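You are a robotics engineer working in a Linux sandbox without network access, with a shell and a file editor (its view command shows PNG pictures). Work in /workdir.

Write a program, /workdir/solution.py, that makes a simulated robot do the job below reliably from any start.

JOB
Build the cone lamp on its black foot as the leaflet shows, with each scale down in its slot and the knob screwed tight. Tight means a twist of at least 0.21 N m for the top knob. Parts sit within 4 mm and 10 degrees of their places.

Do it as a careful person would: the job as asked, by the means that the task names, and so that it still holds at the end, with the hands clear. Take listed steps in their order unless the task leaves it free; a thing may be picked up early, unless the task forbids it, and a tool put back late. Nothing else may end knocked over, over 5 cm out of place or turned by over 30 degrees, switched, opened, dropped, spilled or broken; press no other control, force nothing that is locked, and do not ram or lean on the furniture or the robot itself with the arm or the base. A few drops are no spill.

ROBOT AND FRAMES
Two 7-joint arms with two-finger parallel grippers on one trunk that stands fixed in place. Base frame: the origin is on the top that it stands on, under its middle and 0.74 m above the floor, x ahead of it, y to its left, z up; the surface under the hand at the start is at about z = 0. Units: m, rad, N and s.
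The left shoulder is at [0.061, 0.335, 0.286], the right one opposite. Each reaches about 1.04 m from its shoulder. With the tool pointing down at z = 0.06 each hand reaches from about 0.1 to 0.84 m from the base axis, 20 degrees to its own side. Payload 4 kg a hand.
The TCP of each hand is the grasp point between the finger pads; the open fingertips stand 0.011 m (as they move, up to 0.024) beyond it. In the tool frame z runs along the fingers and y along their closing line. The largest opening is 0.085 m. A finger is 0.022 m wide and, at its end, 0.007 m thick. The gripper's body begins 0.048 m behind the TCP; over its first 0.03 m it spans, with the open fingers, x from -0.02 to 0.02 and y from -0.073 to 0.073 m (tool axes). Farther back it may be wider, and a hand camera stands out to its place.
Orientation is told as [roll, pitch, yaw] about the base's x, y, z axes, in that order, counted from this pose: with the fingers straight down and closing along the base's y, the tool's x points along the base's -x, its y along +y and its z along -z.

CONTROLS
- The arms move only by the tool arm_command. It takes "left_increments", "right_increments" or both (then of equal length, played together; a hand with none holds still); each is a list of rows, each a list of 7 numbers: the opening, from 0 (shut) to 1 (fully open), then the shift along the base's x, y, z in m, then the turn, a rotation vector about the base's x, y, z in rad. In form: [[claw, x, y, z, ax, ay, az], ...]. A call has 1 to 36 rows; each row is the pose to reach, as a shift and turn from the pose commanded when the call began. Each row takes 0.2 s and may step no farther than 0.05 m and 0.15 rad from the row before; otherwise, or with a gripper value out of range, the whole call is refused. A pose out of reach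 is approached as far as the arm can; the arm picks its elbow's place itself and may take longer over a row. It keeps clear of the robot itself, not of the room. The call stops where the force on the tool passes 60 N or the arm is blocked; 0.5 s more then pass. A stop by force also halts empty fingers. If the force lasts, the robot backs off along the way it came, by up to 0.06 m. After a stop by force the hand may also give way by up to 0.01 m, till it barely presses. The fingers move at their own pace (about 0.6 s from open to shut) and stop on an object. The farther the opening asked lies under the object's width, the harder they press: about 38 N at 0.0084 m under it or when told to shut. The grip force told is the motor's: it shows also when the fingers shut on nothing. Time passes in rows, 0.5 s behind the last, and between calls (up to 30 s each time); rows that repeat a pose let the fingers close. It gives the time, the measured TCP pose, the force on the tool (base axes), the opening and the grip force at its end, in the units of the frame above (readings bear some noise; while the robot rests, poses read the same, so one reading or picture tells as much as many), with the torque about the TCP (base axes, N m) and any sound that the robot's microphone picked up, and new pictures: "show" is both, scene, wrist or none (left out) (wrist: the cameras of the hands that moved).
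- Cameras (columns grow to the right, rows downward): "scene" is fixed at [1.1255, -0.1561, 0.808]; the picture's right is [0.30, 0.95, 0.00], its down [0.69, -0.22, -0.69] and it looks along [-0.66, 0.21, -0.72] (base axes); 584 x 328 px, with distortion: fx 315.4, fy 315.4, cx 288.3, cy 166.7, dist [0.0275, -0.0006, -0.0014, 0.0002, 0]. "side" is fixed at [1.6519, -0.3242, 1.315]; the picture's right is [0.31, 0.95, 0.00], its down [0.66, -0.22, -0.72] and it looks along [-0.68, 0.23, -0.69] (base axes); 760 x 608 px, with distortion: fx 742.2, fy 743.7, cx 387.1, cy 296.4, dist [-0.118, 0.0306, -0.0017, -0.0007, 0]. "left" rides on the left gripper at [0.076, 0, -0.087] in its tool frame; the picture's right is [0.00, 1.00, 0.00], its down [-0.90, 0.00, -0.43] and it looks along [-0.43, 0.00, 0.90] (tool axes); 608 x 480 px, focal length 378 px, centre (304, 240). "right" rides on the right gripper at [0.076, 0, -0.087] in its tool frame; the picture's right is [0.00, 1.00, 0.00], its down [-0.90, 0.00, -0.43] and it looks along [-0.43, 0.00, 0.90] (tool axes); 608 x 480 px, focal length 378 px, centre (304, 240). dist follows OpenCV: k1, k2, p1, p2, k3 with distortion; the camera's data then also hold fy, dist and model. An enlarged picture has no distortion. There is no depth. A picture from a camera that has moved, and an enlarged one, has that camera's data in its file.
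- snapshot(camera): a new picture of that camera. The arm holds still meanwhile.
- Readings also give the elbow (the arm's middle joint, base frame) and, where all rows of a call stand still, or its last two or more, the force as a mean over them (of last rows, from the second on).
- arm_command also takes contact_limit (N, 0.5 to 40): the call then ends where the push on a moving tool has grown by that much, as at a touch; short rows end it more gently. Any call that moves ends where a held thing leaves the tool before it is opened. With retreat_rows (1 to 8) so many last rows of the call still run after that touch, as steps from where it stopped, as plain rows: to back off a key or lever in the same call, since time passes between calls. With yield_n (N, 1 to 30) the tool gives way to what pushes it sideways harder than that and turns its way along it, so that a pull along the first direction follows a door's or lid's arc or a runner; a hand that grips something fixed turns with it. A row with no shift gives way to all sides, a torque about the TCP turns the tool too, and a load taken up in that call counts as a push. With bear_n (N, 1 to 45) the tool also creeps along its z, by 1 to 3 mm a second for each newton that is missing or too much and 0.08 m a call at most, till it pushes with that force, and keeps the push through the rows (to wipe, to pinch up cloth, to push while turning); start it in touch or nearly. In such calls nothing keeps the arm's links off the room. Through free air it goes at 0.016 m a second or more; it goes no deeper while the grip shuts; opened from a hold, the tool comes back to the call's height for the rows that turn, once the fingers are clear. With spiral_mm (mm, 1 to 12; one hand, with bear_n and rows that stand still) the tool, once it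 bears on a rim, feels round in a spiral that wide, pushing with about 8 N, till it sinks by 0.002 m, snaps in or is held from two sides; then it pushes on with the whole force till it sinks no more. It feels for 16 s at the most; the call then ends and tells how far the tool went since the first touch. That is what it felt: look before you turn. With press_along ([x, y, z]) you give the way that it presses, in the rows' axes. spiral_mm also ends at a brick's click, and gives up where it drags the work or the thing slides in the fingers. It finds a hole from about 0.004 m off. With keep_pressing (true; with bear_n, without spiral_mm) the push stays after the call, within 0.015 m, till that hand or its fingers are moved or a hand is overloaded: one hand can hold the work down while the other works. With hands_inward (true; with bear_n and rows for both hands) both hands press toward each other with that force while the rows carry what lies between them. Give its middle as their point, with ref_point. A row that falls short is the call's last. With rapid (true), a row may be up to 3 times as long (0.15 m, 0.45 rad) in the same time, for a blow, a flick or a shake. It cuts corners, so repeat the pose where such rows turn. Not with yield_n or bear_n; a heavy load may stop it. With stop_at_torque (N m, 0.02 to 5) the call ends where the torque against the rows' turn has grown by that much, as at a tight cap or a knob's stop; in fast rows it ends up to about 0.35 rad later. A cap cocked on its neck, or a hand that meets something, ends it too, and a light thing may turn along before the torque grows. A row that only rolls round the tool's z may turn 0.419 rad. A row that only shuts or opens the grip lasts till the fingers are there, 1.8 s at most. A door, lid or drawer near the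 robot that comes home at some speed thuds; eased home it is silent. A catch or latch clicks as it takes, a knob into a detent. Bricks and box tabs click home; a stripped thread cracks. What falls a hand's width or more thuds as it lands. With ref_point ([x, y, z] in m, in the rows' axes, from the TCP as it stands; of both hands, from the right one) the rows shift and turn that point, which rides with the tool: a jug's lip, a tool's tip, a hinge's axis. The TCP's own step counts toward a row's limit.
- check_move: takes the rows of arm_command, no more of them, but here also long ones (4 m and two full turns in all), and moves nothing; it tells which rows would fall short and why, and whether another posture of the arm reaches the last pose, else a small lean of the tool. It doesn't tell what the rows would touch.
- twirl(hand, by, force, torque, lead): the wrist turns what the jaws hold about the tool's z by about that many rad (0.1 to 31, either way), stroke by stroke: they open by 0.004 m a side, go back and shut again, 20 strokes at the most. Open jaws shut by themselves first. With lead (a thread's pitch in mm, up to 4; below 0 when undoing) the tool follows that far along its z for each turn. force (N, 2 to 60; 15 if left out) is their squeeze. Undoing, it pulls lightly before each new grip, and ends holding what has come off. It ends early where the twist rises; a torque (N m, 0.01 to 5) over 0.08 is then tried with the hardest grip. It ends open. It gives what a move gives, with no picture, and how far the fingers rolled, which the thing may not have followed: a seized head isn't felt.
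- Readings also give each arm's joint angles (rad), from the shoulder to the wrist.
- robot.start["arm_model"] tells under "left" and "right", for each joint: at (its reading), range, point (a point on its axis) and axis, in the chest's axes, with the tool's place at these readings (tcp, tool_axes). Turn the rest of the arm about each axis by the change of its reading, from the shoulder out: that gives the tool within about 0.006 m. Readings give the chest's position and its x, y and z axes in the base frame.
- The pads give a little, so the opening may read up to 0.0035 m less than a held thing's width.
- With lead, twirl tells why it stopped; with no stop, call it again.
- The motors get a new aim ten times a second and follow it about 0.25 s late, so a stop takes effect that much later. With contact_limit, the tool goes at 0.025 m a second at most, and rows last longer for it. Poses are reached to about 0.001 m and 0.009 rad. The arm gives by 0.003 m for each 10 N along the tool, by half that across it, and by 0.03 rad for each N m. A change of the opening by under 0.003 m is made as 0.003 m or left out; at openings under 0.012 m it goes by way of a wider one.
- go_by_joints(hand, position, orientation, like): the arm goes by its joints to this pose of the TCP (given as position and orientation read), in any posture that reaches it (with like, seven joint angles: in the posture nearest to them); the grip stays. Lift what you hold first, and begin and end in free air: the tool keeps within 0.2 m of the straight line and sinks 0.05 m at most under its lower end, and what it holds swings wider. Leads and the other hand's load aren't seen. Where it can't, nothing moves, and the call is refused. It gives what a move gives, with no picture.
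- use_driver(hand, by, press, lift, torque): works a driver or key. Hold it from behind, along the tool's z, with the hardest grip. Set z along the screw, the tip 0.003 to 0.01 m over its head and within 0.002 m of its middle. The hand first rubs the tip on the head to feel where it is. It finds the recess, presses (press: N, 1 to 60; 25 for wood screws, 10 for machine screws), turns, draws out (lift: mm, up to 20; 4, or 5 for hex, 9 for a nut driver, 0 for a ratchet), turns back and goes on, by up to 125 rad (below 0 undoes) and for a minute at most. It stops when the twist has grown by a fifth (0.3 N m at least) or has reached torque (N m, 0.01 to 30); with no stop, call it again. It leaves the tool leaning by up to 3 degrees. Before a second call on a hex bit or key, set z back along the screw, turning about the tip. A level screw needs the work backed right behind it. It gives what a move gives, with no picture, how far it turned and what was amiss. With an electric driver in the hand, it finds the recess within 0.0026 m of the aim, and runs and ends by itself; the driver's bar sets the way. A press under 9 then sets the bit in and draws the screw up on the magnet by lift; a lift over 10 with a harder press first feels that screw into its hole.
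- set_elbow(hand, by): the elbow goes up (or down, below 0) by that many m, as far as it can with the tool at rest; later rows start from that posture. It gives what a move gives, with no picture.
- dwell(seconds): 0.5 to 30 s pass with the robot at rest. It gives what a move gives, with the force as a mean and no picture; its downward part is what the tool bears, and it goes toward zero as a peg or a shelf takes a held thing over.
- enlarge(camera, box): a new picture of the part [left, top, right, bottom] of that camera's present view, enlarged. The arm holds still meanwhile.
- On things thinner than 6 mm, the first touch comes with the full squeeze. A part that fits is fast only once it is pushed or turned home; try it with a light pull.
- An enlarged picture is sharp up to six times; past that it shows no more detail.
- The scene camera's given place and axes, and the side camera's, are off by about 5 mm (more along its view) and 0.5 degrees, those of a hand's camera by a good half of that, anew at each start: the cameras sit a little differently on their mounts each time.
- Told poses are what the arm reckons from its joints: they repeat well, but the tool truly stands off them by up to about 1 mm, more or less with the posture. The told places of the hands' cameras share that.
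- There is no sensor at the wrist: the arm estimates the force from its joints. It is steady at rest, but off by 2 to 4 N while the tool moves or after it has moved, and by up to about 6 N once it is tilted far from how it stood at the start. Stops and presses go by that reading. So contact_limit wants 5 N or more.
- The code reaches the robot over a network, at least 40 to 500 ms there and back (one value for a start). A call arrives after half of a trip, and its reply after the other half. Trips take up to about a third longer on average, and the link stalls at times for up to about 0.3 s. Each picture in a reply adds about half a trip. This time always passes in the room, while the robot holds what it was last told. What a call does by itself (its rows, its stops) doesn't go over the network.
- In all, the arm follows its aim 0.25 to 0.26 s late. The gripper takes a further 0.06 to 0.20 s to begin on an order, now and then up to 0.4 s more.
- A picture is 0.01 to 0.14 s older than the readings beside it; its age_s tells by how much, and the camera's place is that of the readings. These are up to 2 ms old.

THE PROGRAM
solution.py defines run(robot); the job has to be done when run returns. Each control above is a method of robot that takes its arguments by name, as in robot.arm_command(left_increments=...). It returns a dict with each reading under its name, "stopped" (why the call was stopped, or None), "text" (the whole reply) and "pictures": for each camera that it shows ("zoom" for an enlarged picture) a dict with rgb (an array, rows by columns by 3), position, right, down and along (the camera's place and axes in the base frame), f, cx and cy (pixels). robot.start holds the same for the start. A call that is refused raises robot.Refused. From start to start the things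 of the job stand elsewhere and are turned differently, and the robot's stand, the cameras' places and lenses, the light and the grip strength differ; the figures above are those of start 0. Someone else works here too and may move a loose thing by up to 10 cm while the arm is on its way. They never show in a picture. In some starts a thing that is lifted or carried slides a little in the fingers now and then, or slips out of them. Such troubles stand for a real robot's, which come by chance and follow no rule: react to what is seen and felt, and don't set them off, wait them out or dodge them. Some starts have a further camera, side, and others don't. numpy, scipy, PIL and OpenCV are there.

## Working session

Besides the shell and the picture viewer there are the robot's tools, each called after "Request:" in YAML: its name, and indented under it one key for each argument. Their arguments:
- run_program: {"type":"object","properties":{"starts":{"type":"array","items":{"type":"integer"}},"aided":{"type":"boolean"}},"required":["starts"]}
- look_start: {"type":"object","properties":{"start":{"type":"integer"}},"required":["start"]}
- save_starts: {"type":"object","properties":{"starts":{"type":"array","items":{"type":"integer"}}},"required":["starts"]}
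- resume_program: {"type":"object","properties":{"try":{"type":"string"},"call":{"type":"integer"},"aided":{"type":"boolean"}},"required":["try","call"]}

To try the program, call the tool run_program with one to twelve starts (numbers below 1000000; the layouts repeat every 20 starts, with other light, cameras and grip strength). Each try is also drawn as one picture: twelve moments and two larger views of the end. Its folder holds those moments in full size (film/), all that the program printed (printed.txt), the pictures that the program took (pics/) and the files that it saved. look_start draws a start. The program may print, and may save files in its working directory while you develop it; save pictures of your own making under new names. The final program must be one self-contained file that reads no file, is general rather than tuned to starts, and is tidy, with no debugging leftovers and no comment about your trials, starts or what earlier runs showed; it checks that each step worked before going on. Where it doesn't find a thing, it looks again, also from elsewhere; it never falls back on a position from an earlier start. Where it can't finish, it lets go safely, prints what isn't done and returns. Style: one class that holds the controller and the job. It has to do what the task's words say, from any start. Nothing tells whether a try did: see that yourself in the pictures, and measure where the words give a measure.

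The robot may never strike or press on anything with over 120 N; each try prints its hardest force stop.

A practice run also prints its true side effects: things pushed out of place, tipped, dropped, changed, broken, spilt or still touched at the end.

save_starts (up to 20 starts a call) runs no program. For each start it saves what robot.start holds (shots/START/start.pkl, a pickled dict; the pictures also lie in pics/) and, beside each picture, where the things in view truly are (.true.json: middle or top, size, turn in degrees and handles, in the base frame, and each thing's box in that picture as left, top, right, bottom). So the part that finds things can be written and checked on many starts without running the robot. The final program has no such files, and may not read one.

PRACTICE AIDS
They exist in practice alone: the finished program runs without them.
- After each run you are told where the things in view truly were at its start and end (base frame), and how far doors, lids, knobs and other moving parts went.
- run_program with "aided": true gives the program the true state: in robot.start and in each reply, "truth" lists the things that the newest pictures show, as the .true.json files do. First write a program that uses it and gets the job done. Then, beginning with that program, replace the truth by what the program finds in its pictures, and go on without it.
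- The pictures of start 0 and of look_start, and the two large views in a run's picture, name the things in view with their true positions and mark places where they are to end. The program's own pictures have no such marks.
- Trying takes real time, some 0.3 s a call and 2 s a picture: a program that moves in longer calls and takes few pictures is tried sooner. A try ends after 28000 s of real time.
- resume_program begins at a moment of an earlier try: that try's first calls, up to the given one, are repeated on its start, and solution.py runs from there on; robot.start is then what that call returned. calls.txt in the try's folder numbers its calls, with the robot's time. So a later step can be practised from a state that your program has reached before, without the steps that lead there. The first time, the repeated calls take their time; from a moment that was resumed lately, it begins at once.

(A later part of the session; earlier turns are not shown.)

```bash
cd /workdir && cat off.py t2.py t3.py; cat solution.py | head -80
```

```text
"""offline helpers"""
import pickle,json,glob,sys,os
os.environ["OPENBLAS_NUM_THREADS"]="1"
from PIL import Image
_src=''.join(open(f).read() for f in sorted(glob.glob('/workdir/src/[a-c]_*.py')))
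exec(compile(_src,'src','exec'))
np.set_printoptions(precision=2,suppress=True,linewidth=200)
ML=pose(*np.array([0.39,.2,-2.77,-.33,-1.82,.36])*1e-3);MR=pose(*np.array([2.8,1.57,4.72,7.3,4.96,-2.61])*1e-3)
def mkview(p,M=np.eye(4)):
    T=np.eye(4);T[:3,:3]=Rotation.from_matrix(np.array([p['right'],p['down'],p['along']]).T).as_matrix();T[:3,3]=p['position']
    return Record(rgb=p['rgb'],told=T,T=T@M,f=p['f'],centre=np.array([p['cx'],p['cy']])-.5,root=cv2.GaussianBlur(np.sqrt(p['rgb'].astype(np.float32)+8),(0,0),0.8),slopes={},fingers=np.zeros((0,3,3)))
def L(run,n,M): return mkview(pickle.load(open(f'runs/{run}/{n}.pkl','rb')),M)
def draw(v,shape,T,im=None,gain=1.5,others=(),r=14):
    if im is None: im=(255*(v.rgb/255.)**(1/gain)).astype(np.uint8)
    E=visible(v,shape,T,others)
    if len(E)<1: return im
    f=probe(v,E,T,2);e=misfit(v,E,T,f);ok=(np.abs(e)<1.2)&(f[2]>.3)
    for u,o in zip(project(v,carry(T,E[:,:3])),ok): cv2.circle(im,(int(u[0]*16),int(u[1]*16)),r,(0,255,0) if o else (255,0,255),-1,cv2.LINE_AA,4)
    return im
def sheet(ims,cols=3,w=608,h=480,names=None):
    out=np.zeros((h*((len(ims)+cols-1)//cols),w*cols,3),np.uint8)
    for i,im in enumerate(ims):
        k=min(w/im.shape[1],h/im.shape[0]);im=cv2.resize(im,None,fx=k,fy=k,interpolation=cv2.INTER_AREA)[:h,:w].copy()
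        if names: cv2.putText(im,str(names[i]),(3,14),0,.45,(0,255,255),1,cv2.LINE_AA)
        out[h*(i//cols):h*(i//cols)+im.shape[0],w*(i%cols):w*(i%cols)+im.shape[1]]=im
    Image.fromarray(out).save('/workdir/v/a.png')
def load(s): return pickle.load(open(f'runs/010_start{s}/pics.pkl' if s else 'runs/009_start0/pics.pkl','rb'))
def hview(p,M=np.eye(4),w=0.085):
    v=mkview(p,M);v.fingers=carry(v.told@inv(CAMERA),finger_faces(w));return v
cv2.setNumThreads(1)
from off import *
import time
def calibrate(views,F):
  x=np.zeros(10);F0=F
  for far in(.012,.002):
    obs=[]
    for v in views:
        v.T=v.told@pose(*x[:6])
        for shape,z,step in((FOOT_RIM,.0245,1.5*MM),(POST_TIP,.198,.4*MM)):
            G=F@spread(x=(far,step),y=(far,step))
            fits=[refine(shape,T,[v],(.01,.01,.01,1e-4,1e-4,.03 if shape is POST_TIP else 1e-4),2*step) for T in best_poses(shape,F,G,v,step,3)]
            f=max(fits,key=lambda f:f.share)
            if f.share>.4: obs.append((inv(v.T)@f.T@pose(z=z),v.told,z,f.share))
    def res(x):
        M=pose(*x[:6]);Fx=F0@pose(*x[6:9],0,0,x[9]);r=[x[:3]/.004,x[3:6]/.007,[x[8]/.0003]]
        for C,told,z,_ in obs:
            Q=inv(told@M)@Fx@pose(z=z);a,b=Q[:3,3],C[:3,3];r+=[(unit(a)-unit(b))*norm(a)/.0002,[(norm(a)-norm(b))/.0005 if z<.1 else heading(inv(C)@Q)/.004]]
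        return np.concatenate(r)
    r=least_squares(res,x,x_scale=1e-3,loss='soft_l1');x=r.x
    M=pose(*r.x[:6]);F=F0@pose(*r.x[6:9],0,0,r.x[9])
  return M,F,np.abs(r.fun[7:]).max()
out={};ims=[]
for s in(0,1,3,6,10,12,13,16,17):
    P=load(s);t=time.time()
    f=detect(FOOT_RIM,[hview(P['o0'])],MAT_TOP,(.01,.01,1e-3,1e-4,1e-4,1e-4))
    print(s,'foot',f[0].T[:3,3]*1000,[round(float(g.share),2) for g in f],round(time.time()-t,1))
    ims.append(draw(hview(P['o0']),FOOT_RIM,f[0].T))
    F0=pose(.4384,-.028,0,rz=45*DEG) if s!=12 else pose(.403,-.0635,0,rz=45*DEG)
    for h in HANDS:
        M,F,o=calibrate([hview(P[f'c{h}{i}']) for i in(0,1,5)],F0);out[s,h]=M
        print('  ',h,twist(M)*1000,F[:3,3]*1000,round(heading(F)/DEG,1),round(o,1))
pickle.dump(out,open('mounts.pkl','wb'));sheet(ims,3,500,395)
from off import *
import time
MO=pickle.load(open('mounts.pkl','rb'));ims=[]
for s in map(int,sys.argv[1:]):
    P=load(s);t=time.time();vs=[hview(P[n],MO[s,P[n]['hand']]) for n in('o0','o1','o2','o3left','o3right')]
    tr={}
    for f in glob.glob(f'shots/{s}/pics/*.true.json'):
        for x in json.load(open(f))['things']: tr[x['name'].replace('lamp ','').replace('light ','')]=x
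    im=[v.rgb.copy() for v in vs[:2]];o=[];line=f'{s}:'
    for i,sh in enumerate([*RACKS,*RINGS[:2],SLEEVE,RINGS[2],KNOB]):
        sc=i<3
        f=detect(sh,vs,RACK_TOP if sc else 0.005,(.01,.01,.003,.005,.005,.1) if sc else (.01,.01,.005,.07,.07,.2),o)
        err=f.T[:3,3]*1000 if sc else carry(f.T,[[0,0,sh.height/2]])[0]*1000-(np.array(tr[sh.name]['centre'])*1000 if sh.name in tr else 0)
        line+=f' {err.round().astype(int)} {round(lean(f.T)/DEG)} {f.share:.2f}|'
        for v,i in zip(vs,im): draw(v,sh,f.T,i,r=8,others=o)
        o.append(carry(f.T,sh.faces))
    ims+=im;print(line,round(time.time()-t))
sheet(ims[:4],2)
import numpy as np, pickle, cv2, time
from scipy.spatial.transform import Rotation as Rot
from PIL import Image
R0=np.diag([-1.,1.,-1.])
def rz(a): return Rot.from_rotvec([0,0,a]).as_matrix()
def tool(yaw,tilt=0.,roll=0.):
    """tilt>0: the fingers point forward (away from the camera side)"""
    return rz(yaw)@Rot.from_rotvec([0,-tilt,0]).as_matrix()@Rot.from_rotvec([roll,0,0]).as_matrix()@R0
CAM=np.array([0.076,0,-0.087])
class Dev:
    def __init__(s,robot):
        s.r=robot; s.last=dict(robot.start); s.open={'left':1.,'right':1.}; s.n=0
        s.yaw={h:s.last[h+'_orientation'][2] for h in('left','right')}
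    def upd(s,r):
        s.last.update(r); return r
    def pos(s,h): return np.array(s.last[h+'_position'])
    def rot(s,h): return Rot.from_euler('xyz',s.last[h+'_orientation']).as_matrix()@R0
    def go(s,h,p,yaw,tilt=0.,roll=0.,op=None,step=0.04,**kw):
        p=np.array(p,float)
        if op is not None: s.open[h]=op
        p0=s.pos(h);Rn=s.rot(h)
        e=Rot.from_matrix(Rn@R0).as_euler('ZYX')
        y0=e[0]+2*np.pi*np.round((s.yaw[h]-e[0])/2/np.pi)
        a0=np.array([y0,-e[1],e[2]]);a1=np.array([yaw,tilt,roll])
        n=int(max(1,np.ceil(np.linalg.norm(p-p0)/step),np.ceil(np.linalg.norm(a1-a0)/0.13)))
        ts=np.arange(1,n+1)/n
        for k in range(0,n,20):
            pb=s.pos(h);Rb=s.rot(h);rows=[]
            for t in ts[k:k+20]:
                a=a0+(a1-a0)*t
                rows.append([s.open[h],*(p0+(p-p0)*t-pb),*Rot.from_matrix(tool(*a)@Rb.T).as_rotvec()])
            r=s.upd(s.r.arm_command(**{h+'_increments':[[float(x) for x in w] for w in rows]},**kw))
            s.yaw[h]=a[0]
            if r['stopped'] or 'reach' in r['text']: print('!!',h,r['stopped'],[l for l in r['text'].split('\n') if 'reach' in l])
        return r
    def look(s,h,target,yaw,tilt,dist):
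        R=tool(yaw,tilt); along=R@np.array([-0.43,0,0.903])
        c=np.array(target)-along*dist
        return s.go(h,c-R@CAM,yaw,tilt)
    def keep(s,name,p):
        pickle.dump(p,open(name+'.pkl','wb')); Image.fromarray(p['rgb']).save(name+'.png')
    def snap(s,cam,name):
        p=s.r.snapshot(camera=cam)['pictures'][cam]; s.keep(name,p); return p
    def zoom(s,cam,box,name):
        p=s.r.enlarge(camera=cam,box=[int(b) for b in box])['pictures']['zoom']; s.keep(name,p); return p
    def zoomc(s,cam,k,name):
        return s.zoom(cam,[304-304/k,240-240/k,304+304/k,240+240/k],name)
def proj(p,P):
    P=np.atleast_2d(P)-p['position']
    x=P@p['right'];y=P@p['down'];z=P@p['along']
    x=x/z;y=y/z
    if 'dist' in p:
        k1,k2,p1,p2,k3=p['dist'];r2=x*x+y*y;g=1+k1*r2+k2*r2*r2+k3*r2**3
        x,y=x*g+2*p1*x*y+p2*(r2+2*x*x),y*g+p1*(r2+2*y*y)+2*p2*x*y
    return np.stack([p['f']*x+p['cx'],p.get('fy',p['f'])*y+p['cy']],-1)
def ray(p,uv):
    d=(uv[0]-p['cx'])/p['f']*p['right']+(uv[1]-p['cy'])/p['f']*p['down']+p['along']
    return d/np.linalg.norm(d)
def onz(p,uv,z):
    d=ray(p,uv); return p['position']+d*(z-p['position'][2])/d[2]
def tri(*obs):
    A=np.zeros((3,3));b=np.zeros(3)
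    for p,uv in obs:
        d=ray(p,uv);M=np.eye(3)-np.outer(d,d);A+=M;b+=M@p['position']
    return np.linalg.solve(A,b)
import numpy as np
from scipy.spatial.transform import Rotation as Rot
def rodr(v):
    t=np.linalg.norm(v)
    if t<1e-12: return np.eye(3)
    x,y,z=v/t;K=np.array([[0,-z,y],[z,0,-x],[-y,x,0]])
    return np.eye(3)+np.sin(t)*K+(1-np.cos(t))*K@K
class Arm:
    def __init__(s,start,h):
        m=start['arm_model'][h];c=np.array(start['chest position']);A=np.array(start['chest axes']).T
        s.at=np.array(m['at']);s.lim=np.array(m['range']);s.pt=np.array(m['point'])@A.T+c;s.ax=np.array(m['axis'])@A.T
        s.ax/=np.linalg.norm(s.ax,axis=1)[:,None]
        s.tcp=A@m['tcp']+c;s.R=Rot.from_matrix(A@np.array(m['tool_axes']).T).as_matrix()
    def fk(s,q):
        R=np.eye(3);t=np.zeros(3);P=[];X=[]
```

View /workdir/start0/pics/000_side.png

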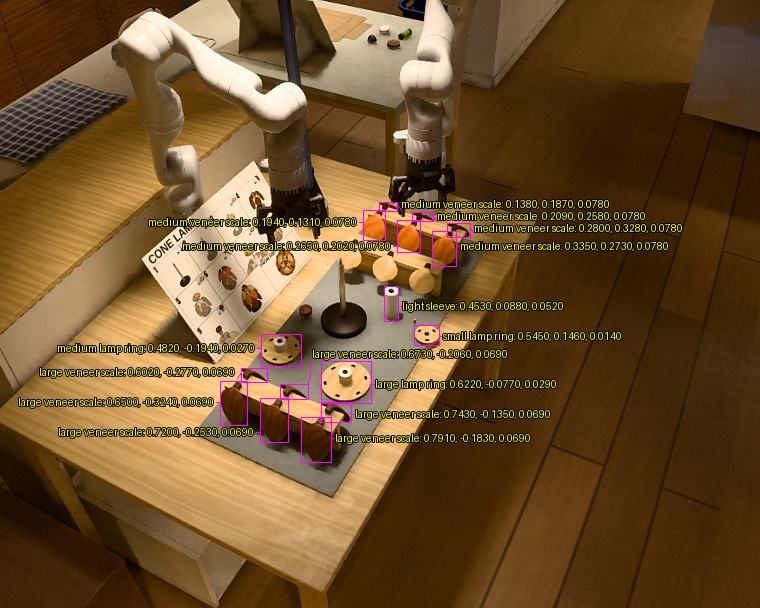

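```bash
cd /workdir && sed -n 80,200p solution.py; cat runs/010_start1/printed.txt | head -30; head -20 runs/010_start1/calls.txt; cat pv.py grid.py; ls runs runs/010_start1
```

```text
        R=np.eye(3);t=np.zeros(3);P=[];X=[]
        for i in range(7):
            P.append(R@s.pt[i]+t);X.append(R@s.ax[i])
            Q=rodr(s.ax[i]*(q[i]-s.at[i]));t=t+R@(s.pt[i]-Q@s.pt[i]);R=R@Q
        return R@s.tcp+t,R@s.R,np.array(P),np.array(X)
    def ik(s,p,R,q0=None):
        side=1 if s.pt[0][1]>0 else -1
        if q0 is None:
            w=p-0.31*R[:,2]-s.pt[1];az=np.arctan2(w[1],w[0])
            q=np.array([az*s.ax[0][2],0.5,0,1.4,0,1.2,0.]);free=True
        else: q=np.array(q0,float)
        for it in range(80):
            t,Q,P,X=s.fk(q)
            e=np.r_[p-t,0.3*Rot.from_matrix(R@Q.T).as_rotvec()]
            J=np.vstack([np.cross(X,t-P).T,0.3*X.T])
            Ji=J.T@np.linalg.inv(J@J.T+1e-4*np.eye(6))
            g=np.zeros(7);g[2]=-0.3*q[2]
            g+=np.clip(q,s.lim[:,0]+0.12,s.lim[:,1]-0.12)-q
            dq=Ji@e+(g-Ji@J@g)*(it<70)
            q+=dq*min(1,0.4/np.abs(dq).max());q[6]=(q[6]+np.pi)%(2*np.pi)-np.pi
            if np.abs(dq).max()<1e-3:break
        return q,np.linalg.norm(e),min((q-s.lim[:,0]).min(),(s.lim[:,1]-q).min())
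def run(robot):
    d=Dev(robot); D=np.radians
    np.set_printoptions(precision=3,suppress=True,linewidth=200)
    arm={h:Arm(robot.start,h) for h in('left','right')}
    out=open('log.txt','w');pics={}
    def jgo(h,p,yaw,tilt=0):
        R=tool(D(yaw),D(tilt));p=np.array(p,float);q,e,m=arm[h].ik(p,R);t=d.last['t']
        try: r=d.upd(robot.go_by_joints(hand=h,position=p.tolist(),orientation=Rot.from_matrix(R@R0).as_euler('xyz').tolist(),like=q.tolist()))
        except robot.Refused as x: print('refused',h,p,yaw,tilt,q,e,m,x,file=out);return
        print(h,p,yaw,tilt,q,round(e,4),round(m,2),'->',np.array(r[h+'_joint angles'])-q,(d.pos(h)-p)*1000,round(r['t']-t,1),r['stopped'],[l for l in r['text'].split('\n') if not l.startswith(('left_','right_','chest','t:'))],file=out)
    def cam(h,c,yaw,tilt): jgo(h,np.array(c)-tool(D(yaw),D(tilt))@CAM,yaw,tilt)
    def snap(h,n):
        pics[n]=robot.snapshot(camera=h)['pictures'][h];pics[n]['hand']=h;pics[n]['tcp']=d.pos(h);pics[n]['R']=d.rot(h);pics[n]['q']=d.last[h+'_joint angles']
    def view(h,P,n,m=12):
        R=d.rot(h);p=dict(position=d.pos(h)+R@CAM,right=R[:,1],down=R@[-0.903,0,-0.43],along=R@[-0.43,0,0.903],f=378.3,cx=304,cy=240)
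        uv=proj(p,np.array(P));lo=np.maximum(uv.min(0)-m,0);hi=np.minimum(uv.max(0)+m,[608,480])
        pics[n]=robot.enlarge(camera=h,box=[int(x) for x in(*lo,*hi)])['pictures']['zoom'];pics[n]['hand']=h;pics[n]['tcp']=d.pos(h);pics[n]['R']=d.rot(h);pics[n]['q']=d.last[h+'_joint angles']
    F=np.array([0.44,-0.028,0])
    if robot.start['truth'][2]['centre'][0]<0.72 and robot.start['truth'][2]['name'].startswith('large v'): F+=[-0.035,-0.035,0]
    PF=[F+[0.055*np.cos(a),0.055*np.sin(a),0.025] for a in np.arange(8)*np.pi/4]+[F+[0,0,0.22]]
    cam('left',[0.33,0.22,0.52],170,-25);snap('left','o0')
    cam('right',[0.66,-0.16,0.52],-170,-25);snap('right','o1')
    cam('right',[0.45,-0.35,0.5],-170,-25)
    cam('left',[0.56,0.05,0.52],140,-25);snap('left','o2')
    for h,s in(('left',1),('right',-1)):
        for i,(yaw,tilt,z,off) in enumerate([(135,-25,0.52,0),(135,-45,0.38,0),(15,0,0.36,.06),(135,0,0.36,.06),(255,0,0.36,.06),(215,-30,0.38,0)]):
            y=D(s*yaw)
            cam(h,F+[-off*np.cos(y),-off*np.sin(y),z],s*yaw,tilt);view(h,PF,f'c{h}{i}')
            if i==0: snap(h,'o3'+h)
        cam(h,[0.42,s*0.35,0.5],s*170,-25)
    pickle.dump(pics,open('pics.pkl','wb'));out.close()
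1 9.1 s go_by_joints
2 9.2 s snapshot
3 17.8 s go_by_joints
4 17.9 s snapshot
5 20.3 s go_by_joints
6 23.3 s go_by_joints
7 23.3 s snapshot
8 25.0 s go_by_joints
9 25.0 s enlarge
10 25.1 s snapshot
11 28.9 s go_by_joints
12 29.0 s enlarge
13 35.0 s go_by_joints
14 35.0 s enlarge
15 41.9 s go_by_joints
16 41.9 s enlarge
17 48.8 s go_by_joints
18 48.8 s enlarge
19 51.1 s go_by_joints
20 51.2 s enlarge
import sys,pickle,numpy as np,os
from PIL import Image,ImageDraw
cols=int(sys.argv[1]);items=sys.argv[2:];sc=float(os.environ.get('SC',1));W,H=int(608*sc),int(480*sc)
out=Image.new('RGB',(W*cols,H*((len(items)+cols-1)//cols)))
for i,it in enumerate(items):
    s,n=it.split(':');d=f'runs/010_start{s}' if s!='0' else 'runs/009_start0'
    im=Image.fromarray(pickle.load(open(d+'/pics.pkl','rb'))[n]['rgb']);im.thumbnail((W,H),Image.LANCZOS);ImageDraw.Draw(im).text((3,3),it,fill=(0,255,0));out.paste(im,(W*(i%cols),H*(i//cols)))
out.save('v/a.png')
import sys,numpy as np
from PIL import Image,ImageDraw
d=sys.argv[1];cols=int(sys.argv[2]);names=sys.argv[3:]
W,H=608,480
import os
sc=float(os.environ.get('SC',1));W=int(W*sc);H=int(H*sc)
out=Image.new('RGB',(W*cols,H*((len(names)+cols-1)//cols)))
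for i,n in enumerate(names):
    im=Image.open(f'{d}/{n}' if n.endswith(('.png','.jpg')) else f'{d}/{n}.png').convert('RGB')
    k=min(W/im.width,H/im.height)
    if abs(k-1)>0.01: im=im.resize((int(im.width*k),int(im.height*k)),Image.LANCZOS)
    ImageDraw.Draw(im).text((3,3),n,fill=(0,255,0))
    out.paste(im,(W*(i%cols),H*(i//cols)))
out.save('v/a.png')
runs:
002_start1
003_start0
004_start0
005_start0
006_start0
007_start0
008_start0
009_start0
010_start1
010_start10
010_start12
010_start13
010_start16
010_start17
010_start3
010_start6

runs/010_start1:
calls.txt
film
film.png
log.txt
pics
pics.pkl
printed.txt
solution.py
```

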